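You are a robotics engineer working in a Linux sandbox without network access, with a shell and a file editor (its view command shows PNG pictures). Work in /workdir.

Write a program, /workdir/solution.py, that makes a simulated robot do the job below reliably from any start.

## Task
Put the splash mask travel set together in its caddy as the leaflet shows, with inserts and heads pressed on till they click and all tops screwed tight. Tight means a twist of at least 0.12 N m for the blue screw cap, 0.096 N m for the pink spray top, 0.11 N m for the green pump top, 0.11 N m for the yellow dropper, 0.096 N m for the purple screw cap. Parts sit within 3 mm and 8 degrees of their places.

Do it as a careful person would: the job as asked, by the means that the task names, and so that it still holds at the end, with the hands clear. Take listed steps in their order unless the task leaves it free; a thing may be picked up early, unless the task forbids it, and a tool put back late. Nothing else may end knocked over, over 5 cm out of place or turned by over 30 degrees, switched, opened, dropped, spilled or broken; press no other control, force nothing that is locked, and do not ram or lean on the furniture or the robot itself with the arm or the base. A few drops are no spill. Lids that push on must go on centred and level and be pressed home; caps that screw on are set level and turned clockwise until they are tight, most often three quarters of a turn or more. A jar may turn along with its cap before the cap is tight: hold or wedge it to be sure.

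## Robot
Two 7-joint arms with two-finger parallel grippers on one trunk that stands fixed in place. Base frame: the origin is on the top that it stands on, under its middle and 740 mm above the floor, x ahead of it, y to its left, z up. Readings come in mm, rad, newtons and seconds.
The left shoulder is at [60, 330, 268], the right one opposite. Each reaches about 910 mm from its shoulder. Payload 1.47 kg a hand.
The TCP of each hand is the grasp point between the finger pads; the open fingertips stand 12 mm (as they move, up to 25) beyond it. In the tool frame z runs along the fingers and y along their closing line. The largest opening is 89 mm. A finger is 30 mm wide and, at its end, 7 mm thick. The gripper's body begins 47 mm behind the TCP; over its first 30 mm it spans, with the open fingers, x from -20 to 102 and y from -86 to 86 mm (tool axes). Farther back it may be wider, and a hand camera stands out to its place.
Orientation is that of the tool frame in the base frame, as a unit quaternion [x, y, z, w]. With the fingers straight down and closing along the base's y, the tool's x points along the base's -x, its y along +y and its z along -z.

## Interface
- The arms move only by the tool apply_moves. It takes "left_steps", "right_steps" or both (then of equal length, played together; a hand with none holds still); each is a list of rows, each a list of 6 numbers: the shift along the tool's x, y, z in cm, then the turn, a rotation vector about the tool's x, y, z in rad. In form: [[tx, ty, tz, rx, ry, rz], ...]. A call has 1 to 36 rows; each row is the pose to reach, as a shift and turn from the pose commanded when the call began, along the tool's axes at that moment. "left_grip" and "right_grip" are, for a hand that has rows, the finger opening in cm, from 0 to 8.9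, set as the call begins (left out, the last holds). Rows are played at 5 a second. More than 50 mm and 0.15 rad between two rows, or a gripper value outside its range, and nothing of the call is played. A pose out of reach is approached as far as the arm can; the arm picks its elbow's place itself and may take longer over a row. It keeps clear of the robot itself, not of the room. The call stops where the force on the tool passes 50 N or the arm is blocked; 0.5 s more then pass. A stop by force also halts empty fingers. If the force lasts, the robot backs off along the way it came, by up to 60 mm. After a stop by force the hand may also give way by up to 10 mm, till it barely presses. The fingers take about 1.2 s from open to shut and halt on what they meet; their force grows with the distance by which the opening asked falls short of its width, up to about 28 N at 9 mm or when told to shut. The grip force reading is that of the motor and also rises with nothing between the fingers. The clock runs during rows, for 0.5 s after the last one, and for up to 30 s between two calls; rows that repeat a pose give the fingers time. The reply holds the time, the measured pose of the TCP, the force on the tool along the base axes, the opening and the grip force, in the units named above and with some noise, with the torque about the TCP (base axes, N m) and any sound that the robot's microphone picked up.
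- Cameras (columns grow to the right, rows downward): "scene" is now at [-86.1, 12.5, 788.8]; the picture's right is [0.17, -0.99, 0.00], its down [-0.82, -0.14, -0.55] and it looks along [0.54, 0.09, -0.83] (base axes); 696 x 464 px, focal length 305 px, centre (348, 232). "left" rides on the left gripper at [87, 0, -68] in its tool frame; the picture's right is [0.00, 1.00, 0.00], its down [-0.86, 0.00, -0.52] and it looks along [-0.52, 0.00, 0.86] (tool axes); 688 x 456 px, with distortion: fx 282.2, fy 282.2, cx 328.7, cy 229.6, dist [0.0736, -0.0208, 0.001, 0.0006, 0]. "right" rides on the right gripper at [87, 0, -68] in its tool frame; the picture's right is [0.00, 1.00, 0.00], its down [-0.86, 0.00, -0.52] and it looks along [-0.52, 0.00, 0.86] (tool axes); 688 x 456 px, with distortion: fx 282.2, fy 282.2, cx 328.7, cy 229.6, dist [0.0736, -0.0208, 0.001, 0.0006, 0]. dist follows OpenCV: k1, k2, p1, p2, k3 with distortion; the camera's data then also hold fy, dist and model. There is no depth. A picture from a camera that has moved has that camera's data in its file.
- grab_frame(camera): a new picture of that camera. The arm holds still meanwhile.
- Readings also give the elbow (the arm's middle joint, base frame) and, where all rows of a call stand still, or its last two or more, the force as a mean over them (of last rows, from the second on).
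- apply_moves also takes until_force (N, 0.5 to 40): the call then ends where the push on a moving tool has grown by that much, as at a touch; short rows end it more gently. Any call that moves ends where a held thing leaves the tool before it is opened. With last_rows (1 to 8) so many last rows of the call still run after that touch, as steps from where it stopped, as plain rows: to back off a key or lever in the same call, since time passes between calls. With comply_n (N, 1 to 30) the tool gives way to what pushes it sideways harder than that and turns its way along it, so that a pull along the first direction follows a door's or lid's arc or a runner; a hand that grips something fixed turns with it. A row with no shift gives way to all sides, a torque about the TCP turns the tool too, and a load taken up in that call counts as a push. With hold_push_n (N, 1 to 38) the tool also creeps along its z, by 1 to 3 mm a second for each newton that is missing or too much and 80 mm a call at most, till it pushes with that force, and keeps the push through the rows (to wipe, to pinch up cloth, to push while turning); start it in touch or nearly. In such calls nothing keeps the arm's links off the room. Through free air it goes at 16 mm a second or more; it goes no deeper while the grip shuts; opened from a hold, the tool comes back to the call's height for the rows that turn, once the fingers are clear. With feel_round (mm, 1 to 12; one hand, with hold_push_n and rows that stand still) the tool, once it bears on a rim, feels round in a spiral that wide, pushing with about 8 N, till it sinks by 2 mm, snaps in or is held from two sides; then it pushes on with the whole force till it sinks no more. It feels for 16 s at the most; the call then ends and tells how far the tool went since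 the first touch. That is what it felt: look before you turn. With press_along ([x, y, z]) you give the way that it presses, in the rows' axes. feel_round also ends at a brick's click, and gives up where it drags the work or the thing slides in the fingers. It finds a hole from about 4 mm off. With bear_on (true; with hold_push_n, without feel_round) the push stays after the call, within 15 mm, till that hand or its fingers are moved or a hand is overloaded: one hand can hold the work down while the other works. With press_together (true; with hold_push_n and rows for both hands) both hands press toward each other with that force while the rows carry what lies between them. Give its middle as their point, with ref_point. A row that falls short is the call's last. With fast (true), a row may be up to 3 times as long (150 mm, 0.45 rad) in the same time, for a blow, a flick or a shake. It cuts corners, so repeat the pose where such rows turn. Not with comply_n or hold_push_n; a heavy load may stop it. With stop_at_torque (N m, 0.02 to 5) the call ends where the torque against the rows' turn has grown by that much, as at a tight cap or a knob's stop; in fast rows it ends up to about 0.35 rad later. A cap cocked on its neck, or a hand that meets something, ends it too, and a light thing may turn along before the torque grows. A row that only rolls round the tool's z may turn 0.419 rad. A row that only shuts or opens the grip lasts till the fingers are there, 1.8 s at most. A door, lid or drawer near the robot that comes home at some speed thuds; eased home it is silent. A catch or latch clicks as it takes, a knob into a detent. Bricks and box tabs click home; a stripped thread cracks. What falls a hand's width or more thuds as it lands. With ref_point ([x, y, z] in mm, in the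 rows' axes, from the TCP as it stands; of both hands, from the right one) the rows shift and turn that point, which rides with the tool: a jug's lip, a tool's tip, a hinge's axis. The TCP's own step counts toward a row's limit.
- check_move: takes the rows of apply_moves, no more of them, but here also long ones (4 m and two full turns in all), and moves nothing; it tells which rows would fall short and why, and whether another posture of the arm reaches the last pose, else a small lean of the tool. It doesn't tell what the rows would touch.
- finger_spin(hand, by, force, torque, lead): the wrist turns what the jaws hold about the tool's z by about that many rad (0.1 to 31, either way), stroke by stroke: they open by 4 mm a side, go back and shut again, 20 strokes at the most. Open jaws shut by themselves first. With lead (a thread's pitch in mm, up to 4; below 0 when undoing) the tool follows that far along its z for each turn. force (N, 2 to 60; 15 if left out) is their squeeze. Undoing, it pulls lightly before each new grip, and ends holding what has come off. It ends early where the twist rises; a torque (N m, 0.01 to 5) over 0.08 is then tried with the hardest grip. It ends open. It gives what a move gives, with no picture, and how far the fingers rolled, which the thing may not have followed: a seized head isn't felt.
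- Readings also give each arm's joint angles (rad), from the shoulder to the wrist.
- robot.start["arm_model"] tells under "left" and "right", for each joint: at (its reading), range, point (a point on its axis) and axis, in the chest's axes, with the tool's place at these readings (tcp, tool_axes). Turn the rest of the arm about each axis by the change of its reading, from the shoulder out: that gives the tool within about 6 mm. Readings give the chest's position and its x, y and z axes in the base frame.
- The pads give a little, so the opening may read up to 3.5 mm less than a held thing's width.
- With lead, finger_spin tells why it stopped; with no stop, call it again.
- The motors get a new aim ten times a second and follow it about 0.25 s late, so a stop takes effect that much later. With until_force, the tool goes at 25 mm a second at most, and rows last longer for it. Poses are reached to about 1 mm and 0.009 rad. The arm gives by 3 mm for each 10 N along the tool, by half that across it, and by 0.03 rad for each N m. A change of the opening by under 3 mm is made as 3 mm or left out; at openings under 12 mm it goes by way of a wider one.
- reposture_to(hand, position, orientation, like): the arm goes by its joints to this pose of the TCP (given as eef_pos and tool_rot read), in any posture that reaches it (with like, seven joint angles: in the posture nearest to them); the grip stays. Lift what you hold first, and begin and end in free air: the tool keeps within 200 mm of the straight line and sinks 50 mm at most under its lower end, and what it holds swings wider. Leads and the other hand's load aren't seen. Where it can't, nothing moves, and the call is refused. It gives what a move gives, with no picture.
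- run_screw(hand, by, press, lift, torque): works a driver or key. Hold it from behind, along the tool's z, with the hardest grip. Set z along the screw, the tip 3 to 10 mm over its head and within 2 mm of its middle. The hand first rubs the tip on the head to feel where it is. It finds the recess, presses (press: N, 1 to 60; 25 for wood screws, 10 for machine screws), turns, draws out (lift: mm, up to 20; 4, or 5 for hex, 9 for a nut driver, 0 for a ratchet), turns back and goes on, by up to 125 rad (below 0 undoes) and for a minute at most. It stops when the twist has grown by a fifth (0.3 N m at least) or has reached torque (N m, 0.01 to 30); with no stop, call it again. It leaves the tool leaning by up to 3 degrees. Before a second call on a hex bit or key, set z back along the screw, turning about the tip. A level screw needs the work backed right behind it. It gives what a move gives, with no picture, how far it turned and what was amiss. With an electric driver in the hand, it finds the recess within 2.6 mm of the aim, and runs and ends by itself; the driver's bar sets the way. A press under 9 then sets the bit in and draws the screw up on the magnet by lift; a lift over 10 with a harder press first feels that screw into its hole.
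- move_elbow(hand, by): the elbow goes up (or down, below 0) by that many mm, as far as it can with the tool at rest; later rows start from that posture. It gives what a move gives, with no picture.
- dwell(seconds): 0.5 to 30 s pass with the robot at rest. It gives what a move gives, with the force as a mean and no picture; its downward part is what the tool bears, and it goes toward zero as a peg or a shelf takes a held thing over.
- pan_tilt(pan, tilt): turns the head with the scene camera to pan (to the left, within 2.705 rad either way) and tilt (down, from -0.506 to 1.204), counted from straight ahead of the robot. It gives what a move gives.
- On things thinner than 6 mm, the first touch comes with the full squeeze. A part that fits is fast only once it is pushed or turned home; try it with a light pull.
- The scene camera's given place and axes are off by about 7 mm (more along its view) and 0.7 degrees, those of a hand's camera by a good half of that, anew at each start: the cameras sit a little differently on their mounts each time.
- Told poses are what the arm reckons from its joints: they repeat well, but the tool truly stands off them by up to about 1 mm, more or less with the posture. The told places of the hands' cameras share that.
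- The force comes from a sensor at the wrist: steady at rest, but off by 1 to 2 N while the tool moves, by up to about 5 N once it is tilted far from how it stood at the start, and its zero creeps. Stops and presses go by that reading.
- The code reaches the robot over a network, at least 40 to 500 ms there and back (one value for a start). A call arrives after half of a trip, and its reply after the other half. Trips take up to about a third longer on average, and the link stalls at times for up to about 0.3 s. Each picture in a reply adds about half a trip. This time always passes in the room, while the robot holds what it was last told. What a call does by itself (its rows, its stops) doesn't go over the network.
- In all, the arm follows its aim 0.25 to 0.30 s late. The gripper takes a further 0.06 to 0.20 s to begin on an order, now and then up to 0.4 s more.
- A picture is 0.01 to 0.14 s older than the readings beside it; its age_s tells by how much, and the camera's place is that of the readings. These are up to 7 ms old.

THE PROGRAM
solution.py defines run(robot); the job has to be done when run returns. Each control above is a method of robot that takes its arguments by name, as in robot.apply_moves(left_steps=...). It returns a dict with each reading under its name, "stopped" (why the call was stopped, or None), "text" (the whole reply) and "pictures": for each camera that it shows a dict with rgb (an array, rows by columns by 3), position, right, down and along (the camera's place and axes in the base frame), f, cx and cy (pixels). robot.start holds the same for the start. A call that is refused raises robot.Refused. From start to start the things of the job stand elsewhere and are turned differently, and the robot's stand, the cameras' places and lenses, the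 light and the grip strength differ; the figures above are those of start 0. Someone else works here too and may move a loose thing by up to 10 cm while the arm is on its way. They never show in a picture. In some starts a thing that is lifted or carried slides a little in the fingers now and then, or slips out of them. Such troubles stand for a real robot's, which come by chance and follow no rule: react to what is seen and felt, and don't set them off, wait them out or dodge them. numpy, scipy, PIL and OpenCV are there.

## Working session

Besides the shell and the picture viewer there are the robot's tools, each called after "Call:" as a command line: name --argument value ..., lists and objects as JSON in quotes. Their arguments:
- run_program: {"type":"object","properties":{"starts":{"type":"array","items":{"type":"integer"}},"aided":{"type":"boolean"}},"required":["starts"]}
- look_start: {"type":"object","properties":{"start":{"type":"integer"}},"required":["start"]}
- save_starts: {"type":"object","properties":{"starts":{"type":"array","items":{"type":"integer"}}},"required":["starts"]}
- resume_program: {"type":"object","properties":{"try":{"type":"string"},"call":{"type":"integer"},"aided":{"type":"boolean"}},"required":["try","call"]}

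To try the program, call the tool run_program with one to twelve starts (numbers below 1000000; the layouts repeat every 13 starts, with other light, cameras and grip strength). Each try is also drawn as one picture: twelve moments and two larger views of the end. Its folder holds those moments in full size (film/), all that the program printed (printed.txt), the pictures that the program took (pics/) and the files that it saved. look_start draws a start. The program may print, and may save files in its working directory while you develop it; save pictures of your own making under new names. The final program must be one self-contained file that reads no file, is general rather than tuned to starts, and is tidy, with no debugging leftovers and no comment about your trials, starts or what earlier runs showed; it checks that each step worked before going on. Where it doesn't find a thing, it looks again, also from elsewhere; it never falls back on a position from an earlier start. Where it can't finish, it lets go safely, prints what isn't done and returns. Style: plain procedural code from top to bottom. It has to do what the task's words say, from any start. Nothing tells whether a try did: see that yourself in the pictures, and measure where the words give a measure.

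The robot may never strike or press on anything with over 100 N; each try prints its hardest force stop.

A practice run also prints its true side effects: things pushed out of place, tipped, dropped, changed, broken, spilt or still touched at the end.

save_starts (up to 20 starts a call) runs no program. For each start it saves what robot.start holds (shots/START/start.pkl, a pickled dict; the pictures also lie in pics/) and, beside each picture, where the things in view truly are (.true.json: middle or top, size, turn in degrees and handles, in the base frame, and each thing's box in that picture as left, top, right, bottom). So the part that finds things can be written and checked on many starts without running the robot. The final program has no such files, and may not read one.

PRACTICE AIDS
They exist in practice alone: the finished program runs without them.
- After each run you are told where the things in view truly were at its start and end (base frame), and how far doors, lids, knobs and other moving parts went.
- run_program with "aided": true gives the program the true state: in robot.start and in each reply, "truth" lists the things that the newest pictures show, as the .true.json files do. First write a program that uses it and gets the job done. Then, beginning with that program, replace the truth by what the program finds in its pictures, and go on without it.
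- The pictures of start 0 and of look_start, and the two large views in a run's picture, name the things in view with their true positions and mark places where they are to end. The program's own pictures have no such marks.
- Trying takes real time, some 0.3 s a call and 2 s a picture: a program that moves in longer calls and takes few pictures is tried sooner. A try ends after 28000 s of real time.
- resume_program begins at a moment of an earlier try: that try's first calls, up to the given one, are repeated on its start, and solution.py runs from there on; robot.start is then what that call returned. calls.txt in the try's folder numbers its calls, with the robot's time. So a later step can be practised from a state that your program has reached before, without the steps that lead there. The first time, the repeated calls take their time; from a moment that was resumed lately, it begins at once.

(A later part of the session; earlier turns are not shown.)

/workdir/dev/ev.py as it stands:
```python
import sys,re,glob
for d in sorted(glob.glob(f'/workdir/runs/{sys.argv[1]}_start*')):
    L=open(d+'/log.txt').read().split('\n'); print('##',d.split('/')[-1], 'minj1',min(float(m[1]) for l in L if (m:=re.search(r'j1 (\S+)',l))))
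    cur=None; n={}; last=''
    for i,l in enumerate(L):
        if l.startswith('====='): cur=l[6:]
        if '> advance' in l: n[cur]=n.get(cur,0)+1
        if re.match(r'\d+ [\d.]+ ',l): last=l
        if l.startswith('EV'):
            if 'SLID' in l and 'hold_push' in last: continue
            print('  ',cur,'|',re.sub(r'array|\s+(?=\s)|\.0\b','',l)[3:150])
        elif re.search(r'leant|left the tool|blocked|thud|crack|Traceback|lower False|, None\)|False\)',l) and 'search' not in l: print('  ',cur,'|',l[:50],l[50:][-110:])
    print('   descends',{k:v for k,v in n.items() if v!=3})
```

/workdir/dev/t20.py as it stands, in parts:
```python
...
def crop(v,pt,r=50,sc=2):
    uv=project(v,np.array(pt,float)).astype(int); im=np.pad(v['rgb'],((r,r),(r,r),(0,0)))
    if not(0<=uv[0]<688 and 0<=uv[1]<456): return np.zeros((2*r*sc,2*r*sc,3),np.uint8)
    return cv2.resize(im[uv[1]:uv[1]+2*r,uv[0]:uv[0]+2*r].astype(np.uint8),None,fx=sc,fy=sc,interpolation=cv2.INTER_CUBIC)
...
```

Call:
run_program --starts '[58,59,60,61,62,63,64,65,66,67,68,69]'

```text
start 58: the program ran to its end; ended at 674 s after 430 calls; force stops 0; side effects: none; picture: runs/022_start58/film.png
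truly, at the start (base frame, mm): blue travel bottle middle [503.0, -150.0, 54.0], turned 90.0 degrees; pink travel bottle middle [383.0, -280.0, 51.0], turned 90.0 degrees; green travel bottle middle [503.0, -220.0, 51.0], turned 90.0 degrees; yellow travel bottle middle [383.0, -140.0, 41.0], turned 90.0 degrees; purple travel bottle middle [383.0, -210.0, 41.0], turned 90.0 degrees; small funnel middle [341.0, 382.0, 69.0], turned 90.0 degrees; cream spatula middle [407.0, 382.0, 84.0], turned 90.0 degrees; blue flow reducer middle [405.0, 222.0, 64.0], turned 90.0 degrees; yellow dropper wiper middle [405.0, 274.0, 64.0], turned 90.0 degrees; purple ball insert middle [405.0, 326.0, 67.0], turned 90.0 degrees; blue screw cap middle [508.0, 210.0, 22.0], turned 90.0 degrees; pink spray top middle [341.0, 222.0, 60.0], turned 90.0 degrees; green pump top middle [341.0, 274.0, 58.0], turned 90.0 degrees; yellow dropper middle [341.0, 326.0, 73.0], turned 90.0 degrees; purple screw cap middle [508.0, 270.0, 25.0], turned 90.0 degrees; pink spray hood middle [508.0, 330.0, 21.0], turned 90.0 degrees
truly, at the end (base frame, mm): blue travel bottle middle [412.0, -35.0, 62.0], turned 88.0 degrees; pink travel bottle middle [412.0, 27.0, 59.0], turned 89.0 degrees; green travel bottle middle [412.0, 89.0, 59.0], turned 90.0 degrees; yellow travel bottle middle [474.0, -35.0, 49.0], turned 88.0 degrees; purple travel bottle middle [474.0, 27.0, 49.0], turned 88.0 degrees; small funnel middle [474.0, 89.0, 45.0], turned 90.0 degrees; cream spatula middle [442.0, 132.0, 60.0], turned 0.0 degrees; blue screw cap middle [412.0, -35.0, 108.0], turned 18.0 degrees; pink spray top middle [412.0, 27.0, 84.0], turned 24.0 degrees; green pump top middle [412.0, 89.0, 82.0],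 turned -27.0 degrees; yellow dropper middle [474.0, -35.0, 78.0], turned 112.0 degrees; purple screw cap middle [474.0, 27.0, 85.0], turned 30.0 degrees; pink spray hood middle [412.0, 27.0, 120.0], turned 90.0 degrees; white pump head middle [418.0, 90.0, 123.0], turned 96.0 degrees; travel set board middle [433.0, 40.0, 32.0], turned 90.0 degrees; travel caddy middle [443.0, 40.0, 24.0], turned 90.0 degrees
The travel set is put together.

start 59: the program ran to its end; ended at 717 s after 459 calls; force stops 0; side effects: none; picture: runs/022_start59/film.png
truly, at the start (base frame, mm): blue travel bottle middle [503.0, -250.0, 54.0], turned 90.0 degrees; pink travel bottle middle [383.0, -380.0, 51.0], turned 90.0 degrees; green travel bottle middle [503.0, -320.0, 51.0], turned 90.0 degrees; yellow travel bottle middle [383.0, -240.0, 41.0], turned 90.0 degrees; purple travel bottle middle [383.0, -310.0, 41.0], turned 90.0 degrees; small funnel middle [341.0, 282.0, 69.0], turned 90.0 degrees; cream spatula middle [407.0, 282.0, 84.0], turned 90.0 degrees; blue flow reducer middle [405.0, 122.0, 64.0], turned 90.0 degrees; yellow dropper wiper middle [405.0, 174.0, 64.0], turned 90.0 degrees; purple ball insert middle [405.0, 226.0, 67.0], turned 90.0 degrees; blue screw cap middle [508.0, 110.0, 22.0], turned 90.0 degrees; pink spray top middle [341.0, 122.0, 60.0], turned 90.0 degrees; green pump top middle [341.0, 174.0, 58.0], turned 90.0 degrees; yellow dropper middle [341.0, 226.0, 73.0], turned 90.0 degrees; purple screw cap middle [508.0, 170.0, 25.0], turned 90.0 degrees; pink spray hood middle [508.0, 230.0, 21.0], turned 90.0 degrees
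truly, at the end (base frame, mm): blue travel bottle middle [412.0, -135.0, 62.0], turned 88.0 degrees; pink travel bottle middle [412.0, -74.0, 59.0], turned 89.0 degrees; green travel bottle middle [412.0, -11.0, 59.0], turned 88.0 degrees; yellow travel bottle middle [474.0, -135.0, 49.0], turned 88.0 degrees; purple travel bottle middle [474.0, -73.0, 49.0], turned 88.0 degrees; small funnel middle [474.0, -11.0, 45.0], turned 90.0 degrees; cream spatula middle [442.0, 30.0, 60.0], turned 180.0 degrees; blue screw cap middle [412.0, -135.0, 108.0], turned 13.0 degrees; pink spray top middle [412.0, -74.0, 84.0], turned 21.0 degrees; green pump top middle [412.0, -11.0, 82.0], turned 82.0 degrees; yellow dropper middle [474.0, -135.0, 78.0], turned -59.0 degrees; purple screw cap middle [474.0, -73.0, 85.0], turned 24.0 degrees; pink spray hood middle [412.0, -74.0, 120.0], turned 90.0 degrees; white pump head middle [419.0, -11.0, 123.0], turned 91.0 degrees; travel caddy middle [443.0, -60.0, 24.0], turned 90.0 degrees; travel set board middle [433.0, -60.0, 32.0], turned 90.0 degrees
The travel set is put together.

start 60: the program ran to its end; ended at 723 s after 449 calls; force stops 0; side effects: none; picture: runs/022_start60/film.png
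truly, at the start (base frame, mm): blue travel bottle middle [503.0, -150.0, 54.0], turned 90.0 degrees; pink travel bottle middle [383.0, -280.0, 51.0], turned 90.0 degrees; green travel bottle middle [503.0, -220.0, 51.0], turned 90.0 degrees; yellow travel bottle middle [383.0, -140.0, 41.0], turned 90.0 degrees; purple travel bottle middle [383.0, -210.0, 41.0], turned 90.0 degrees; small funnel middle [341.0, 382.0, 69.0], turned 90.0 degrees; cream spatula middle [407.0, 382.0, 84.0], turned 90.0 degrees; blue flow reducer middle [405.0, 222.0, 64.0], turned 90.0 degrees; yellow dropper wiper middle [405.0, 274.0, 64.0], turned 90.0 degrees; purple ball insert middle [405.0, 326.0, 67.0], turned 90.0 degrees; blue screw cap middle [508.0, 210.0, 22.0], turned 90.0 degrees; pink spray top middle [341.0, 222.0, 60.0], turned 90.0 degrees; green pump top middle [341.0, 274.0, 58.0], turned 90.0 degrees; yellow dropper middle [341.0, 326.0, 73.0], turned 90.0 degrees; purple screw cap middle [508.0, 270.0, 25.0], turned 90.0 degrees; pink spray hood middle [508.0, 330.0, 21.0], turned 90.0 degrees
truly, at the end (base frame, mm): blue travel bottle middle [412.0, -35.0, 62.0], turned 88.0 degrees; pink travel bottle middle [412.0, 27.0, 59.0], turned 88.0 degrees; green travel bottle middle [412.0, 89.0, 59.0], turned 89.0 degrees; yellow travel bottle middle [474.0, -35.0, 49.0], turned 88.0 degrees; purple travel bottle middle [474.0, 27.0, 49.0], turned 88.0 degrees; small funnel middle [474.0, 89.0, 45.0], turned 90.0 degrees; cream spatula middle [444.0, 131.0, 60.0], turned 180.0 degrees; blue screw cap middle [412.0, -35.0, 108.0], turned 17.0 degrees; pink spray top middle [412.0, 27.0, 84.0], turned 29.0 degrees; green pump top middle [412.0, 89.0, 82.0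], turned 93.0 degrees; yellow dropper middle [474.0, -35.0, 78.0], turned 83.0 degrees; purple screw cap middle [474.0, 27.0, 85.0], turned 12.0 degrees; pink spray hood middle [412.0, 27.0, 120.0], turned 90.0 degrees; white pump head middle [419.0, 89.0, 123.0], turned 91.0 degrees; travel set board middle [433.0, 40.0, 32.0], turned 90.0 degrees; travel caddy middle [443.0, 40.0, 24.0], turned 90.0 degrees
The travel set is put together.

start 61: the program ran to its end; ended at 655 s after 439 calls; force stops 0; side effects: none; picture: runs/022_start61/film.png
truly, at the start (base frame, mm): blue travel bottle middle [503.0, -250.0, 54.0], turned 90.0 degrees; pink travel bottle middle [383.0, -380.0, 51.0], turned 90.0 degrees; green travel bottle middle [503.0, -320.0, 51.0], turned 90.0 degrees; yellow travel bottle middle [383.0, -240.0, 41.0], turned 90.0 degrees; purple travel bottle middle [383.0, -310.0, 41.0], turned 90.0 degrees; small funnel middle [341.0, 282.0, 69.0], turned 90.0 degrees; cream spatula middle [407.0, 282.0, 84.0], turned 90.0 degrees; blue flow reducer middle [405.0, 122.0, 64.0], turned 90.0 degrees; yellow dropper wiper middle [405.0, 174.0, 64.0], turned 90.0 degrees; purple ball insert middle [405.0, 226.0, 67.0], turned 90.0 degrees; blue screw cap middle [508.0, 110.0, 22.0], turned 90.0 degrees; pink spray top middle [341.0, 122.0, 60.0], turned 90.0 degrees; green pump top middle [341.0, 174.0, 58.0], turned 90.0 degrees; yellow dropper middle [341.0, 226.0, 73.0], turned 90.0 degrees; purple screw cap middle [508.0, 170.0, 25.0], turned 90.0 degrees; pink spray hood middle [508.0, 230.0, 21.0], turned 90.0 degrees
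truly, at the end (base frame, mm): blue travel bottle middle [412.0, -135.0, 62.0], turned 88.0 degrees; pink travel bottle middle [412.0, -73.0, 59.0], turned 88.0 degrees; green travel bottle middle [412.0, -11.0, 59.0], turned 88.0 degrees; yellow travel bottle middle [474.0, -135.0, 49.0], turned 88.0 degrees; purple travel bottle middle [474.0, -73.0, 49.0], turned 88.0 degrees; small funnel middle [474.0, -12.0, 45.0], turned 90.0 degrees; cream spatula middle [444.0, 30.0, 60.0], turned 0.0 degrees; blue screw cap middle [412.0, -135.0, 108.0], turned 7.0 degrees; pink spray top middle [412.0, -73.0, 84.0], turned 18.0 degrees; green pump top middle [412.0, -11.0, 82.0], turned -40.0 degrees; yellow dropper middle [474.0, -135.0, 78.0], turned 75.0 degrees; purple screw cap middle [474.0, -73.0, 85.0], turned 19.0 degrees; pink spray hood middle [412.0, -73.0, 120.0], turned 90.0 degrees; white pump head middle [419.0, -11.0, 123.0], turned 90.0 degrees; travel caddy middle [443.0, -60.0, 24.0], turned 90.0 degrees; travel set board middle [433.0, -60.0, 32.0], turned 90.0 degrees
The travel set is put together.

start 62: the program ran to its end; ended at 687 s after 426 calls; force stops 0; side effects: none; picture: runs/022_start62/film.png
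truly, at the start (base frame, mm): blue travel bottle middle [503.0, -150.0, 54.0], turned 90.0 degrees; pink travel bottle middle [383.0, -280.0, 51.0], turned 90.0 degrees; green travel bottle middle [503.0, -220.0, 51.0], turned 90.0 degrees; yellow travel bottle middle [383.0, -140.0, 41.0], turned 90.0 degrees; purple travel bottle middle [383.0, -210.0, 41.0], turned 90.0 degrees; small funnel middle [341.0, 382.0, 69.0], turned 90.0 degrees; cream spatula middle [407.0, 382.0, 84.0], turned 90.0 degrees; blue flow reducer middle [405.0, 222.0, 64.0], turned 90.0 degrees; yellow dropper wiper middle [405.0, 274.0, 64.0], turned 90.0 degrees; purple ball insert middle [405.0, 326.0, 67.0], turned 90.0 degrees; blue screw cap middle [508.0, 210.0, 22.0], turned 90.0 degrees; pink spray top middle [341.0, 222.0, 60.0], turned 90.0 degrees; green pump top middle [341.0, 274.0, 58.0], turned 90.0 degrees; yellow dropper middle [341.0, 326.0, 73.0], turned 90.0 degrees; purple screw cap middle [508.0, 270.0, 25.0], turned 90.0 degrees; pink spray hood middle [508.0, 330.0, 21.0], turned 90.0 degrees
truly, at the end (base frame, mm): blue travel bottle middle [412.0, -35.0, 62.0], turned 88.0 degrees; pink travel bottle middle [412.0, 27.0, 59.0], turned 89.0 degrees; green travel bottle middle [412.0, 89.0, 59.0], turned 88.0 degrees; yellow travel bottle middle [474.0, -35.0, 49.0], turned 88.0 degrees; purple travel bottle middle [474.0, 27.0, 49.0], turned 88.0 degrees; small funnel middle [473.0, 89.0, 45.0], turned 90.0 degrees; cream spatula middle [442.0, 131.0, 60.0], turned 0.0 degrees; blue screw cap middle [412.0, -35.0, 108.0], turned 29.0 degrees; pink spray top middle [412.0, 27.0, 84.0], turned 24.0 degrees; green pump top middle [412.0, 89.0, 82.0],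 turned -29.0 degrees; yellow dropper middle [474.0, -35.0, 78.0], turned 83.0 degrees; purple screw cap middle [474.0, 27.0, 85.0], turned 29.0 degrees; pink spray hood middle [412.0, 27.0, 120.0], turned 90.0 degrees; white pump head middle [418.0, 89.0, 123.0], turned 91.0 degrees; travel set board middle [433.0, 40.0, 32.0], turned 90.0 degrees; travel caddy middle [443.0, 40.0, 24.0], turned 90.0 degrees
The travel set is put together.

start 63: the program ran to its end; ended at 796 s after 464 calls; force stops 0; side effects: none; picture: runs/022_start63/film.png
truly, at the start (base frame, mm): blue travel bottle middle [503.0, -150.0, 54.0], turned 90.0 degrees; pink travel bottle middle [383.0, -280.0, 51.0], turned 90.0 degrees; green travel bottle middle [503.0, -220.0, 51.0], turned 90.0 degrees; yellow travel bottle middle [383.0, -140.0, 41.0], turned 90.0 degrees; purple travel bottle middle [383.0, -210.0, 41.0], turned 90.0 degrees; small funnel middle [341.0, 382.0, 69.0], turned 90.0 degrees; cream spatula middle [407.0, 382.0, 84.0], turned 90.0 degrees; blue flow reducer middle [405.0, 222.0, 64.0], turned 90.0 degrees; yellow dropper wiper middle [405.0, 274.0, 64.0], turned 90.0 degrees; purple ball insert middle [405.0, 326.0, 67.0], turned 90.0 degrees; blue screw cap middle [508.0, 210.0, 22.0], turned 90.0 degrees; pink spray top middle [341.0, 222.0, 60.0], turned 90.0 degrees; green pump top middle [341.0, 274.0, 58.0], turned 90.0 degrees; yellow dropper middle [341.0, 326.0, 73.0], turned 90.0 degrees; purple screw cap middle [508.0, 270.0, 25.0], turned 90.0 degrees; pink spray hood middle [508.0, 330.0, 21.0], turned 90.0 degrees
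truly, at the end (base frame, mm): blue travel bottle middle [412.0, -35.0, 62.0], turned 88.0 degrees; pink travel bottle middle [413.0, 27.0, 59.0], turned 89.0 degrees; green travel bottle middle [412.0, 89.0, 59.0], turned 89.0 degrees; yellow travel bottle middle [474.0, -35.0, 49.0], turned 88.0 degrees; purple travel bottle middle [474.0, 27.0, 49.0], turned 88.0 degrees; small funnel middle [474.0, 89.0, 45.0], turned 90.0 degrees; cream spatula middle [443.0, 130.0, 60.0], turned 179.0 degrees; blue screw cap middle [412.0, -35.0, 108.0], turned 18.0 degrees; pink spray top middle [413.0, 27.0, 84.0], turned 24.0 degrees; green pump top middle [412.0, 89.0, 82.0], turned 91.0 degrees; yellow dropper middle [474.0, -35.0, 78.0], turned 82.0 degrees; purple screw cap middle [474.0, 27.0, 85.0], turned 33.0 degrees; pink spray hood middle [413.0, 27.0, 120.0], turned 90.0 degrees; white pump head middle [419.0, 89.0, 123.0], turned 93.0 degrees; travel set board middle [433.0, 40.0, 32.0], turned 90.0 degrees; travel caddy middle [443.0, 40.0, 24.0], turned 90.0 degrees
The travel set is put together.

start 64: the program ran to its end; ended at 662 s after 433 calls; force stops 0; side effects: none; picture: runs/022_start64/film.png
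truly, at the start (base frame, mm): blue travel bottle middle [503.0, -150.0, 54.0], turned 90.0 degrees; pink travel bottle middle [383.0, -280.0, 51.0], turned 90.0 degrees; green travel bottle middle [503.0, -220.0, 51.0], turned 90.0 degrees; yellow travel bottle middle [383.0, -140.0, 41.0], turned 90.0 degrees; purple travel bottle middle [383.0, -210.0, 41.0], turned 90.0 degrees; small funnel middle [341.0, 382.0, 69.0], turned 90.0 degrees; cream spatula middle [407.0, 382.0, 84.0], turned 90.0 degrees; blue flow reducer middle [405.0, 222.0, 64.0], turned 90.0 degrees; yellow dropper wiper middle [405.0, 274.0, 64.0], turned 90.0 degrees; purple ball insert middle [405.0, 326.0, 67.0], turned 90.0 degrees; blue screw cap middle [508.0, 210.0, 22.0], turned 90.0 degrees; pink spray top middle [341.0, 222.0, 60.0], turned 90.0 degrees; green pump top middle [341.0, 274.0, 58.0], turned 90.0 degrees; yellow dropper middle [341.0, 326.0, 73.0], turned 90.0 degrees; purple screw cap middle [508.0, 270.0, 25.0], turned 90.0 degrees; pink spray hood middle [508.0, 330.0, 21.0], turned 90.0 degrees
truly, at the end (base frame, mm): blue travel bottle middle [412.0, -35.0, 62.0], turned 88.0 degrees; pink travel bottle middle [412.0, 27.0, 59.0], turned 88.0 degrees; green travel bottle middle [412.0, 89.0, 59.0], turned 88.0 degrees; yellow travel bottle middle [474.0, -35.0, 49.0], turned 88.0 degrees; purple travel bottle middle [474.0, 27.0, 49.0], turned 88.0 degrees; small funnel middle [474.0, 89.0, 45.0], turned 90.0 degrees; cream spatula middle [443.0, 130.0, 60.0], turned 0.0 degrees; blue screw cap middle [412.0, -35.0, 108.0], turned 18.0 degrees; pink spray top middle [412.0, 27.0, 84.0], turned 24.0 degrees; green pump top middle [412.0, 89.0, 82.0],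 turned -28.0 degrees; yellow dropper middle [474.0, -35.0, 78.0], turned 79.0 degrees; purple screw cap middle [474.0, 27.0, 85.0], turned 21.0 degrees; pink spray hood middle [412.0, 27.0, 120.0], turned 90.0 degrees; white pump head middle [418.0, 89.0, 123.0], turned 93.0 degrees; travel set board middle [433.0, 40.0, 32.0], turned 90.0 degrees; travel caddy middle [443.0, 40.0, 24.0], turned 90.0 degrees
The travel set is put together.

start 65: the program ran to its end; ended at 738 s after 433 calls; force stops 0; side effects: none; picture: runs/022_start65/film.png
truly, at the start (base frame, mm): blue travel bottle middle [503.0, -150.0, 54.0], turned 90.0 degrees; pink travel bottle middle [383.0, -280.0, 51.0], turned 90.0 degrees; green travel bottle middle [503.0, -220.0, 51.0], turned 90.0 degrees; yellow travel bottle middle [383.0, -140.0, 41.0], turned 90.0 degrees; purple travel bottle middle [383.0, -210.0, 41.0], turned 90.0 degrees; small funnel middle [341.0, 382.0, 69.0], turned 90.0 degrees; cream spatula middle [407.0, 382.0, 84.0], turned 90.0 degrees; blue flow reducer middle [405.0, 222.0, 64.0], turned 90.0 degrees; yellow dropper wiper middle [405.0, 274.0, 64.0], turned 90.0 degrees; purple ball insert middle [405.0, 326.0, 67.0], turned 90.0 degrees; blue screw cap middle [508.0, 210.0, 22.0], turned 90.0 degrees; pink spray top middle [341.0, 222.0, 60.0], turned 90.0 degrees; green pump top middle [341.0, 274.0, 58.0], turned 90.0 degrees; yellow dropper middle [341.0, 326.0, 73.0], turned 90.0 degrees; purple screw cap middle [508.0, 270.0, 25.0], turned 90.0 degrees; pink spray hood middle [508.0, 330.0, 21.0], turned 90.0 degrees
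truly, at the end (base frame, mm): blue travel bottle middle [411.0, -35.0, 62.0], turned 87.0 degrees; pink travel bottle middle [412.0, 27.0, 59.0], turned 89.0 degrees; green travel bottle middle [412.0, 89.0, 59.0], turned 88.0 degrees; yellow travel bottle middle [474.0, -35.0, 49.0], turned 88.0 degrees; purple travel bottle middle [474.0, 27.0, 49.0], turned 88.0 degrees; small funnel middle [474.0, 89.0, 45.0], turned 89.0 degrees; cream spatula middle [443.0, 130.0, 60.0], turned 180.0 degrees; blue screw cap middle [411.0, -35.0, 108.0], turned 17.0 degrees; pink spray top middle [412.0, 27.0, 84.0], turned 28.0 degrees; green pump top middle [412.0, 89.0, 82.0], turned 92.0 degrees; yellow dropper middle [474.0, -35.0, 78.0], turned 82.0 degrees; purple screw cap middle [474.0, 27.0, 85.0], turned 30.0 degrees; pink spray hood middle [412.0, 27.0, 120.0], turned 90.0 degrees; white pump head middle [418.0, 89.0, 123.0], turned 92.0 degrees; travel set board middle [433.0, 40.0, 32.0], turned 90.0 degrees; travel caddy middle [443.0, 40.0, 24.0], turned 90.0 degrees
The travel set is put together.

start 66: the program ran to its end; ended at 1004 s after 535 calls; force stops 0; side effects: none; picture: runs/022_start66/film.png
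truly, at the start (base frame, mm): blue travel bottle middle [503.0, -250.0, 54.0], turned 90.0 degrees; pink travel bottle middle [383.0, -380.0, 51.0], turned 90.0 degrees; green travel bottle middle [503.0, -320.0, 51.0], turned 90.0 degrees; yellow travel bottle middle [383.0, -240.0, 41.0], turned 90.0 degrees; purple travel bottle middle [383.0, -310.0, 41.0], turned 90.0 degrees; small funnel middle [341.0, 282.0, 69.0], turned 90.0 degrees; cream spatula middle [407.0, 282.0, 84.0], turned 90.0 degrees; blue flow reducer middle [405.0, 122.0, 64.0], turned 90.0 degrees; yellow dropper wiper middle [405.0, 174.0, 64.0], turned 90.0 degrees; purple ball insert middle [405.0, 226.0, 67.0], turned 90.0 degrees; blue screw cap middle [508.0, 110.0, 22.0], turned 90.0 degrees; pink spray top middle [341.0, 122.0, 60.0], turned 90.0 degrees; green pump top middle [341.0, 174.0, 58.0], turned 90.0 degrees; yellow dropper middle [341.0, 226.0, 73.0], turned 90.0 degrees; purple screw cap middle [508.0, 170.0, 25.0], turned 90.0 degrees; pink spray hood middle [508.0, 230.0, 21.0], turned 90.0 degrees
truly, at the end (base frame, mm): blue travel bottle middle [412.0, -135.0, 62.0], turned 88.0 degrees; pink travel bottle middle [412.0, -73.0, 59.0], turned 88.0 degrees; green travel bottle middle [412.0, -11.0, 59.0], turned 88.0 degrees; yellow travel bottle middle [474.0, -135.0, 49.0], turned 88.0 degrees; purple travel bottle middle [474.0, -73.0, 49.0], turned 88.0 degrees; small funnel middle [475.0, -12.0, 45.0], turned 90.0 degrees; cream spatula middle [444.0, 28.0, 60.0], turned 180.0 degrees; blue screw cap middle [412.0, -135.0, 108.0], turned 10.0 degrees; pink spray top middle [412.0, -73.0, 84.0], turned 17.0 degrees; green pump top middle [412.0, -11.0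, 82.0], turned 80.0 degrees; yellow dropper middle [474.0, -135.0, 78.0], turned 74.0 degrees; purple screw cap middle [474.0, -73.0, 85.0], turned 20.0 degrees; pink spray hood middle [412.0, -73.0, 120.0], turned 90.0 degrees; white pump head middle [419.0, -11.0, 123.0], turned 93.0 degrees; travel caddy middle [443.0, -60.0, 24.0], turned 90.0 degrees; travel set board middle [433.0, -60.0, 32.0], turned 90.0 degrees
The travel set is put together.

start 67: the program ran to its end; ended at 703 s after 448 calls; force stops 0; side effects: none; picture: runs/022_start67/film.png
truly, at the start (base frame, mm): blue travel bottle middle [503.0, -150.0, 54.0], turned 90.0 degrees; pink travel bottle middle [383.0, -280.0, 51.0], turned 90.0 degrees; green travel bottle middle [503.0, -220.0, 51.0], turned 90.0 degrees; yellow travel bottle middle [383.0, -140.0, 41.0], turned 90.0 degrees; purple travel bottle middle [383.0, -210.0, 41.0], turned 90.0 degrees; small funnel middle [341.0, 382.0, 69.0], turned 90.0 degrees; cream spatula middle [407.0, 382.0, 84.0], turned 90.0 degrees; blue flow reducer middle [405.0, 222.0, 64.0], turned 90.0 degrees; yellow dropper wiper middle [405.0, 274.0, 64.0], turned 90.0 degrees; purple ball insert middle [405.0, 326.0, 67.0], turned 90.0 degrees; blue screw cap middle [508.0, 210.0, 22.0], turned 90.0 degrees; pink spray top middle [341.0, 222.0, 60.0], turned 90.0 degrees; green pump top middle [341.0, 274.0, 58.0], turned 90.0 degrees; yellow dropper middle [341.0, 326.0, 73.0], turned 90.0 degrees; purple screw cap middle [508.0, 270.0, 25.0], turned 90.0 degrees; pink spray hood middle [508.0, 330.0, 21.0], turned 90.0 degrees
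truly, at the end (base frame, mm): blue travel bottle middle [412.0, -35.0, 62.0], turned 88.0 degrees; pink travel bottle middle [412.0, 27.0, 59.0], turned 88.0 degrees; green travel bottle middle [412.0, 89.0, 59.0], turned 89.0 degrees; yellow travel bottle middle [474.0, -35.0, 49.0], turned 88.0 degrees; purple travel bottle middle [474.0, 27.0, 49.0], turned 88.0 degrees; small funnel middle [474.0, 89.0, 45.0], turned 99.0 degrees; cream spatula middle [444.0, 131.0, 60.0], turned 0.0 degrees; blue screw cap middle [412.0, -35.0, 108.0], turned 16.0 degrees; pink spray top middle [412.0, 27.0, 84.0], turned 28.0 degrees; green pump top middle [412.0, 89.0, 82.0], turned -27.0 degrees; yellow dropper middle [474.0, -35.0, 78.0], turned 83.0 degrees; purple screw cap middle [474.0, 27.0, 85.0], turned 32.0 degrees; pink spray hood middle [412.0, 27.0, 120.0], turned 90.0 degrees; white pump head middle [419.0, 89.0, 123.0], turned 93.0 degrees; travel set board middle [433.0, 40.0, 32.0], turned 90.0 degrees; travel caddy middle [443.0, 40.0, 24.0], turned 90.0 degrees
The travel set is put together.

start 68: the program ran to its end; ended at 794 s after 501 calls; force stops 0; side effects: none; picture: runs/022_start68/film.png
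truly, at the start (base frame, mm): blue travel bottle middle [503.0, -150.0, 54.0], turned 90.0 degrees; pink travel bottle middle [383.0, -280.0, 51.0], turned 90.0 degrees; green travel bottle middle [503.0, -220.0, 51.0], turned 90.0 degrees; yellow travel bottle middle [383.0, -140.0, 41.0], turned 90.0 degrees; purple travel bottle middle [383.0, -210.0, 41.0], turned 90.0 degrees; small funnel middle [341.0, 382.0, 69.0], turned 90.0 degrees; cream spatula middle [407.0, 382.0, 84.0], turned 90.0 degrees; blue flow reducer middle [405.0, 222.0, 64.0], turned 90.0 degrees; yellow dropper wiper middle [405.0, 274.0, 64.0], turned 90.0 degrees; purple ball insert middle [405.0, 326.0, 67.0], turned 90.0 degrees; blue screw cap middle [508.0, 210.0, 22.0], turned 90.0 degrees; pink spray top middle [341.0, 222.0, 60.0], turned 90.0 degrees; green pump top middle [341.0, 274.0, 58.0], turned 90.0 degrees; yellow dropper middle [341.0, 326.0, 73.0], turned 90.0 degrees; purple screw cap middle [508.0, 270.0, 25.0], turned 90.0 degrees; pink spray hood middle [508.0, 330.0, 21.0], turned 90.0 degrees
truly, at the end (base frame, mm): blue travel bottle middle [412.0, -35.0, 62.0], turned 88.0 degrees; pink travel bottle middle [412.0, 27.0, 59.0], turned 88.0 degrees; green travel bottle middle [412.0, 89.0, 59.0], turned 89.0 degrees; yellow travel bottle middle [474.0, -35.0, 49.0], turned 88.0 degrees; purple travel bottle middle [474.0, 27.0, 49.0], turned 88.0 degrees; small funnel middle [473.0, 89.0, 45.0], turned 90.0 degrees; cream spatula middle [442.0, 129.0, 60.0], turned 180.0 degrees; blue screw cap middle [412.0, -35.0, 108.0], turned 14.0 degrees; pink spray top middle [412.0, 27.0, 84.0], turned 23.0 degrees; green pump top middle [412.0, 89.0, 82.0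], turned 91.0 degrees; yellow dropper middle [474.0, -35.0, 78.0], turned 81.0 degrees; purple screw cap middle [474.0, 27.0, 85.0], turned 32.0 degrees; pink spray hood middle [412.0, 27.0, 120.0], turned 90.0 degrees; white pump head middle [418.0, 89.0, 123.0], turned 93.0 degrees; travel set board middle [433.0, 40.0, 32.0], turned 90.0 degrees; travel caddy middle [443.0, 40.0, 24.0], turned 90.0 degrees
The travel set is put together.

start 69: the program ran to its end; ended at 698 s after 425 calls; force stops 0; side effects: none; picture: runs/022_start69/film.png
truly, at the start (base frame, mm): blue travel bottle middle [503.0, -150.0, 54.0], turned 90.0 degrees; pink travel bottle middle [383.0, -280.0, 51.0], turned 90.0 degrees; green travel bottle middle [503.0, -220.0, 51.0], turned 90.0 degrees; yellow travel bottle middle [383.0, -140.0, 41.0], turned 90.0 degrees; purple travel bottle middle [383.0, -210.0, 41.0], turned 90.0 degrees; small funnel middle [341.0, 382.0, 69.0], turned 90.0 degrees; cream spatula middle [407.0, 382.0, 84.0], turned 90.0 degrees; blue flow reducer middle [405.0, 222.0, 64.0], turned 90.0 degrees; yellow dropper wiper middle [405.0, 274.0, 64.0], turned 90.0 degrees; purple ball insert middle [405.0, 326.0, 67.0], turned 90.0 degrees; blue screw cap middle [508.0, 210.0, 22.0], turned 90.0 degrees; pink spray top middle [341.0, 222.0, 60.0], turned 90.0 degrees; green pump top middle [341.0, 274.0, 58.0], turned 90.0 degrees; yellow dropper middle [341.0, 326.0, 73.0], turned 90.0 degrees; purple screw cap middle [508.0, 270.0, 25.0], turned 90.0 degrees; pink spray hood middle [508.0, 330.0, 21.0], turned 90.0 degrees
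truly, at the end (base frame, mm): blue travel bottle middle [412.0, -35.0, 62.0], turned 88.0 degrees; pink travel bottle middle [412.0, 27.0, 59.0], turned 88.0 degrees; green travel bottle middle [412.0, 89.0, 59.0], turned 88.0 degrees; yellow travel bottle middle [474.0, -35.0, 49.0], turned 88.0 degrees; purple travel bottle middle [474.0, 27.0, 49.0], turned 88.0 degrees; small funnel middle [474.0, 90.0, 45.0], turned 106.0 degrees; cream spatula middle [444.0, 132.0, 60.0], turned -180.0 degrees; blue screw cap middle [412.0, -35.0, 108.0], turned 15.0 degrees; pink spray top middle [412.0, 27.0, 84.0], turned 28.0 degrees; green pump top middle [412.0, 89.0, 82.0], turned 119.0 degrees; yellow dropper middle [474.0, -35.0, 78.0], turned 84.0 degrees; purple screw cap middle [474.0, 27.0, 85.0], turned 29.0 degrees; pink spray hood middle [412.0, 27.0, 120.0], turned 90.0 degrees; white pump head middle [419.0, 89.0, 123.0], turned 93.0 degrees; travel set board middle [433.0, 40.0, 32.0], turned 90.0 degrees; travel caddy middle [443.0, 40.0, 24.0], turned 90.0 degrees
The travel set is put together.
```

```bash
cd /workdir; python3 dev/ev.py 022 | cut -c1-220
```

```text
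## 022_start58 minj1 -1.96
   descends {}
## 022_start59 minj1 0.37
   descends {'purple ball insert': 4, 'yellow wiper': 4, 'green pump top': 4, 'pink spray top': 4, 'yellow dropper': 4}
## 022_start60 minj1 0.28
   descends {'purple ball insert': 4, 'yellow wiper': 4, 'blue reducer': 4}
## 022_start61 minj1 0.37
   descends {'yellow bottle': 5, 'green pump top': 4}
## 022_start62 minj1 0.3
   descends {}
## 022_start63 minj1 0.29
   descends {'purple ball insert': 5, 'blue reducer': 4, 'green pump top': 5, 'pink spray top': 4, 'yellow dropper': 4}
## 022_start64 minj1 -0.57
   descends {'blue reducer': 4}
## 022_start65 minj1 0.3
   descends {'purple ball insert': 4}
## 022_start66 minj1 0.36
   purple bottle |   > pick ('purple bottle', False) cpu0.2 
   descends {'purple bottle': 4, 'purple ball insert': 4, 'yellow wiper': 4, 'purple screw cap': 4}
## 022_start67 minj1 0.29
   descends {'purple ball insert': 5, 'pink spray top': 4, 'spatula': 4}
## 022_start68 minj1 0.29
   purple bottle |   > pick ('purple bottle', False) cpu0.2 
   descends {'purple bottle': 4, 'purple ball insert': 5, 'yellow wiper': 4, 'blue reducer': 4}
## 022_start69 minj1 0.3
   descends {}
```

```bash
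cd /workdir; sed -n '/===== spatula/,$p' runs/022_start66/log.txt | grep -v "^      J" | cut -c1-170 | head -60
```

```text
===== spatula
  > choose_grip ((array([ 0.,  0., 60.]), array([ -0., 180.,   0.]), 4, 'fit'), 'lean 0', 'room 99.0') cpu0.1
496 943.0 repo l [409.6, 368.7, 176.0] yaw-269.8 F [1.4, -0.5, 0.2] Tz -0.02 op 31.2 j1 0.75 ex 8  
497 944.4 appl l [409.5, 368.7, 175.8] yaw-269.8 F [1.5, -0.6, 0.3] Tz -0.02 op 40.0 j1 0.75 ex 8 {'left_grip': 4.0} 
498 PIC {'camera': 'left'}
  > match 0.85 [409.5 281.5  44. ] [ 0.  0. 90.]
  > locate (np.True_, array([409.18, 281.73,  84.  ]), array([ 0.  ,  0.  , 91.22]), 'true', '') cpu0.1
  > choose_grip ((array([ 0.,  0., 60.]), array([ -0., 180.,   0.]), 4, 'fit'), 'lean 0', 'room 99.0') cpu0.1
499 946.3 repo l [409.1, 281.1, 176.1] yaw-268.9 F [1.5, -0.5, 0.2] Tz -0.03 op 40.0 j1 0.78 ex 27  
500 947.7 appl l [409.1, 281.6, 176.2] yaw-268.9 F [1.2, -0.5, 0.2] Tz -0.04 op 17.9 j1 0.78 ex 27 {'left_grip': 1.8} 
501 949.4 appl l [408.9, 281.4, 156.5] yaw-268.9 F [1.3, -0.5, 0.3] Tz -0.03 op 17.9 j1 0.78 ex 35 {'until_force': 8} 
  > advance -0.2 cpu0.0
502 PIC {'camera': 'left'}
  > match 0.46 [406.18 281.73  44.  ] [ 0.    0.   91.22]
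  > locate (np.True_, array([406.53, 281.73,  84.  ]), array([ 0.  ,  0.  , 90.33]), 'true', '') cpu0.1
503 951.0 appl l [406.1, 281.6, 151.4] yaw-269.6 F [1.1, -0.6, 0.2] Tz -0.03 op 17.9 j1 0.78 ex 35 {'left_grip': np.float64(1.8)} 
504 952.9 appl l [406.5, 281.3, 128.7] yaw-269.6 F [1.1, -0.3, 0.2] Tz -0.02 op 17.9 j1 0.79 ex 47 {'until_force': 8} 
  > advance 0.0 cpu0.0
505 954.5 appl l [406.5, 281.3, 128.7] yaw-269.6 F [1.0, -0.3, 0.3] Tz -0.02 op 4.0 j1 0.79 ex 47 {'left_grip': 0.0} 
  > close_on (array([-0.  ,  0.  , 60.05]), array([ -0., 180.,   0.]), 4, 'fit') cpu0.1
506 955.9 appl l [406.1, 281.8, 235.8] yaw-269.6 F [1.2, -0.5, 0.4] Tz -0.03 op 4.0 j1 0.75 ex 7  
  > pick ('spatula', True) cpu0.4
507 959.0 appl l [444.1, 31.1, 235.8] yaw-269.6 F [1.1, -0.5, 0.2] Tz -0.03 op 4.0 j1 0.96 ex 111  
508 962.5 repo l [444.5, 30.2, 235.0] yaw-180.3 F [1.0, -0.3, 0.1] Tz -0.03 op 4.0 j1 0.95 ex 111  
509 964.0 appl l [443.8, 30.3, 144.8] yaw-180.3 F [1.2, -0.6, 0.4] Tz -0.03 op 4.0 j1 0.93 ex 129  
510 966.6 appl l [444.6, 30.1, 104.7] yaw-180.2 F [-0.3, 0.5, 5.9] Tz -0.02 op 4.0 j1 0.98 ex 139 {'until_force': 8} 
      off aim [ 0.5  -0.3   3.05]
  > advance 3.0 cpu0.0
  > lower True cpu0.0
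511 967.6 appl l [443.7, 30.2, 104.9] yaw-180.3 F [1.1, -0.7, 0.9] Tz -0.02 op 4.0 j1 0.98 ex 139  
512 969.1 appl l [444.7, 30.1, 104.8] yaw-180.3 F [1.0, -0.5, 0.2] Tz -0.04 op 12.0 j1 0.98 ex 139 {'left_grip': 1.2} 
513 970.3 appl l [443.8, 30.7, 175.6] yaw-180.3 F [1.0, -0.7, -0.1] Tz -0.03 op 12.0 j1 0.99 ex 120  
  > fit_part ('spatula', np.True_) cpu0.0
514 PIC {'camera': 'left'}
  > match 0.63 [444.1  25.9  20. ] [-0.   -0.   -0.03]
===== funnel
  > choose_grip ((array([ 0.,  0., 39.]), array([180., 180.,   0.]), 38, 'fit'), 'lean 0', 'room 99.0') cpu0.1
515 973.2 repo l [254.9, 281.0, 175.9] yaw-180.0 F [1.0, -0.5, 0.2] Tz -0.04 op 12.0 j1 0.74 ex -104  
516 975.2 appl l [255.0, 281.0, 175.8] yaw-180.1 F [1.1, -0.6, 0.2] Tz -0.03 op 73.6 j1 0.74 ex -103 {'left_grip': 7.4} 
517 PIC {'camera': 'left'}
  > match 0.63 [342.  281.5  44. ] [0. 0. 0.]
  > locate (np.True_, array([342.39, 281.93,  69.  ]), array([0., 0., 0.]), 'true', '') cpu0.0
  > choose_grip ((array([ 0.,  0., 39.]), array([180., 180.,   0.]), 38, 'fit'), 'lean 0', 'room 99.0') cpu0.1
518 977.3 repo l [342.5, 282.0, 176.3] yaw-180.1 F [1.0, -0.6, 0.1] Tz -0.03 op 73.9 j1 0.80 ex -28  
519 978.9 appl l [342.6, 282.1, 176.2] yaw-180.1 F [1.0, -0.5, 0.0] Tz -0.02 op 52.0 j1 0.80 ex -29 {'left_grip': 5.2} 
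520 981.7 appl l [342.1, 281.9, 126.3] yaw-180.1 F [1.1, -0.7, 0.1] Tz -0.03 op 51.5 j1 0.79 ex -9 {'until_force': 8} 
  > advance 0.1 cpu0.0
521 PIC {'camera': 'left'}
  > match 0.68 [342.39 281.93  44.  ] [0. 0. 0.]
  > locate (np.True_, array([341.98, 281.71,  69.  ]), array([0., 0., 0.]), 'true', '') cpu0.0
522 983.1 appl l [342.4, 281.6, 121.4] yaw-180.1 F [1.2, -0.5, 0.1] Tz -0.02 op 51.5 j1 0.79 ex -6 {'left_grip': np.float64(5.2)} 
523 984.5 appl l [342.1, 281.9, 107.3] yaw-180.1 F [1.2, -0.4, 0.1] Tz -0.04 op 51.5 j1 0.80 ex 2 {'until_force': 8} 
  > advance 0.1 cpu0.0
524 986.1 appl l [342.1, 281.9, 107.5] yaw-180.1 F [1.2, -0.2, 0.4] Tz -0.04 op 38.1 j1 0.80 ex 2 {'left_grip': 0.0} 
  > close_on (array([ 0.  , -0.  , 39.32]), array([180., 180.,   0.]), 38, 'fit') cpu0.1
525 987.7 appl l [342.1, 281.7, 214.6] yaw-180.1 F [1.2, -0.6, -0.3] Tz -0.03 op 38.1 j1 0.81 ex -37  
  > pick ('funnel', True) cpu0.4
526 990.3 appl l [475.8, -11.6, 214.7] yaw-180.1 F [1.1, -0.6, 0.2] Tz -0.04 op 38.1 j1 1.12 ex 135  
527 991.3 appl l [474.9, -11.7, 213.7] yaw-180.1 F [1.1, -0.5, -0.2] Tz -0.03 op 38.1 j1 1.12 ex 135  
528 992.8 appl l [475.3, -11.8, 122.9] yaw-180.1 F [1.0, -0.3, 0.4] Tz -0.04 op 38.1 j1 1.09 ex 150  
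```

```bash
cd /workdir; grep -h "EV RESULT spatula" runs/0{19,21}_start*/log.txt; for d in runs/0{18,20,22}_start*; do echo -n "$(basename $d) "; sed -n '/===== spatula/,/===== funnel/p' $d/log.txt | grep -E "> match|> advance|'until_force': 8" | tail -3 | sed -E 's/.*appl . (\[[^]]*\]).*F (\[[^]]*\]).*/\1 F\2/; s/cpu.*//' | tr -s ' \n' ' '; echo; done; for s in 58 64; do grep -n "j1 -" runs/022_start$s/log.txt | cut -c1-140; done; ls runs/022_start66 runs/022_start66/film
```

```text
EV RESULT spatula True ([443.0, 129.0, 60.0], 3)
EV RESULT spatula True ([444.0, 131.0, 60.0], 0)
EV RESULT spatula True ([444.0, 130.0, 60.0], 1)
EV RESULT spatula True ([444.0, 133.0, 60.0], 4)
EV RESULT spatula True ([443.0, 30.0, 60.0], 0)
EV RESULT spatula True ([443.0, 129.0, 60.0], 2)
EV RESULT spatula True ([443.0, 130.0, 60.0], 0)
EV RESULT spatula True ([442.0, 30.0, 60.0], 0)
EV RESULT spatula True ([444.0, 131.0, 60.0], 0)
EV RESULT spatula True ([443.0, 132.0, 60.0], 0)
EV RESULT spatula True ([444.0, 131.0, 60.0], 1)
EV RESULT spatula True ([442.0, 131.0, 60.0], 180)
018_start28 [443.8, 131.1, 104.3] F[-1.8, 1.1, 7.1] > advance 2.6 > match 0.67 [447.75 129.97 20. ] [-0. -0. -0.02] 
018_start29 [444.0, 129.6, 104.4] F[0.6, 1.1, 1.4] > advance 2.7 > match 0.72 [443.81 129.24 20. ] [-0. -0. -0.11] 
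018_start30 [442.6, 129.7, 104.3] F[-0.5, 2.2, 3.9] > advance 2.6 > match 0.6 [440.85 125.17 20. ] [-0. -0. -0.09] 
018_start31 [443.8, 130.1, 105.0] F[-2.3, -0.2, 6.1] > advance 3.3 > match 0.61 [441.63 133.7 20. ] [-0. -0. -0.04] 
018_start32 [442.5, 130.0, 104.7] F[-1.9, 1.1, 5.5] > advance 3.0 > match 0.78 [441.93 127.47 20. ] [-0. -0. -0.04] 
018_start33 [442.4, 31.2, 104.3] F[-0.8, 0.9, 6.3] > advance 2.6 > match 0.64 [441.76 32.22 20. ] [0. 0. 0.05] 
018_start34 [442.8, 129.9, 105.0] F[-2.8, 0.8, 7.4] > advance 3.3 > match 0.61 [442.53 128.65 20. ] [0. 0. 0.1] 
018_start35 [443.0, 30.2, 104.6] F[-0.9, 0.5, 6.4] > advance 2.9 > match 0.69 [440.69 27.55 20. ] [-0. -0. -0.03] 
020_start42 [444.4, 131.2, 105.6] F[-1.3, 0.6, 8.0] > advance 3.9 > match 0.62 [442.21 133.22 20. ] [0. 0. 0.02] 
020_start43 
020_start44 [443.7, 131.4, 106.2] F[-0.3, -0.4, 0.9] > advance 4.5 > match 0.91 [443.76 130.49 20. ] [0. 0. 0.01] 
020_start45 [443.6, 129.4, 104.4] F[-1.6, 1.8, 7.0] > advance 2.7 > match 0.72 [442.7 128.04 20. ] [-0. -0. -0.06] 
020_start46 [443.1, 30.5, 104.7] F[-0.2, 0.9, 5.3] > advance 3.0 > match 0.73 [441.03 34.02 20. ] [-0. -0. -0.2] 
020_start47 [443.5, 130.2, 104.7] F[-1.6, 0.2, 6.2] > advance 3.0 > match 0.74 [447.52 130.67 20. ] [-0. -0. -0.2] 
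020_start48 [443.3, 29.9, 104.6] F[-1.2, 1.8, 4.9] > advance 2.9 > match 0.65 [448.08 32.27 20. ] [-0. -0. -0.09] 
020_start49 [444.6, 131.2, 104.1] F[-1.8, 0.6, 4.7] > advance 2.4 > match 0.77 [444.08 131.15 20. ] [-0. -0. -0.04] 
020_start50 [441.9, 130.6, 104.3] F[-1.2, 1.0, 4.6] > advance 2.6 > match 0.66 [446.21 127.75 20. ] [-0. -0. -0.02] 
020_start51 [443.1, 130.6, 104.0] F[-1.7, 1.4, 5.5] > advance 2.3 > match 0.68 [442.7 129.93 20. ] [-0. -0. -0.09] 
022_start58 [444.2, 131.3, 104.7] F[-2.5, 0.9, 7.0] > advance 3.0 > match 0.83 [443.5 133.33 20. ] [0. 0. 0.05] 
022_start59 [444.1, 29.5, 104.3] F[-1.4, 1.3, 4.7] > advance 2.6 > match 0.79 [443.44 27.9 20. ] [-0. -0. -0.11] 
022_start60 [444.0, 130.9, 104.5] F[0.8, 0.1, 1.3] > advance 2.8 > match 0.73 [443.52 131.54 20. ] [-0. -0. -0.04] 
022_start61 [444.4, 30.3, 105.3] F[-0.3, 0.5, 0.1] > advance 3.6 > match 0.72 [445.69 29.21 20. ] [0. 0. 0.04] 
022_start62 [443.6, 131.2, 104.8] F[-0.3, 1.1, 6.0] > advance 3.1 > match 0.82 [441.64 131.65 20. ] [0. 0. 0.1] 
022_start63 [445.5, 128.9, 105.6] F[0.2, -0.7, 0.9] > advance 3.9 > match 0.85 [443.28 129.08 20. ] [-0. -0. -0.07] 
022_start64 [442.3, 130.1, 105.0] F[-1.6, 1.1, 7.0] > advance 3.3 > match 0.67 [441.6 130.54 20. ] [0. 0. 0.04] 
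022_start65 [442.7, 129.7, 104.5] F[-2.1, 0.2, 6.3] > advance 2.8 > match 0.69 [448.32 128.62 20. ] [-0. -0. -0.13] 
022_start66 [444.6, 30.1, 104.7] F[-0.3, 0.5, 5.9] > advance 3.0 > match 0.63 [444.1 25.9 20. ] [-0. -0. -0.03] 
022_start67 [444.7, 131.1, 104.6] F[-2.7, 1.1, 6.4] > advance 2.9 > match 0.73 [450.21 130.15 20. ] [0. 0. 0.02] 
022_start68 [443.2, 130.6, 104.6] F[-1.5, 0.6, 6.7] > advance 2.9 > match 0.88 [442.72 127.65 20. ] [-0. -0. -0.] 
022_start69 [443.3, 131.5, 105.0] F[-0.6, -0.9, 0.8] > advance 3.3 > match 0.58 [444.24 133.03 20. ] [-0. -0. -0.] 
4:3 5.7 appl r [427.8, -488.5, 267.1] yaw0.0 F [0.1, -0.1, -0.1] Tz 0.0 op 88.9 j1 -1.96 ex 186 {'right_grip': 8.9} 
4:3 5.5 appl r [664.6, -329.4, 215.6] yaw-0.2 F [0.1, 0.0, -0.1] Tz 0.0 op 88.8 j1 -0.57 ex 246 {'right_grip': 8.9} 
5:4 6.3 appl r [664.5, -328.9, 239.1] yaw-0.2 F [-0.1, -0.4, -0.2] Tz 0.0 op 88.8 j1 -0.56 ex 245  
runs/022_start66:
calls.txt
film
film.png
log.txt
pics
printed.txt
solution.py

runs/022_start66/film:
00_0s.png
01_40s.png
02_66s.png
03_106s.png
04_154s.png
05_218s.png
06_308s.png
07_454s.png
08_621s.png
09_807s.png
10_897s.png
11_1004s.png
```

```bash
cd /workdir; ls runs/022_start66/pics | tail -8; python3 - <<'E'
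from PIL import Image
import glob
fs=sorted(f for f in glob.glob('/workdir/runs/022_start66/pics/*.png'))[-6:]
print(fs)
ims=[Image.open(f).crop((190,100,470,400)).resize((420,450),Image.LANCZOS) for f in fs]
W=Image.new('RGB',(420*3,900))
for i,m in enumerate(ims): W.paste(m,(420*(i%3),450*(i//3)))
W.save('/tmp/sp.png')
E
```

```text
566_left.json
566_left.png
569_left.json
569_left.png
573_left.json
573_left.png
586_left.json
586_left.png
['/workdir/runs/022_start66/pics/549_left.png', '/workdir/runs/022_start66/pics/554_left.png', '/workdir/runs/022_start66/pics/566_left.png', '/workdir/runs/022_start66/pics/569_left.png', '/workdir/runs/022_start66/pics/573_left.png', '/workdir/runs/022_start66/pics/586_left.png']
```

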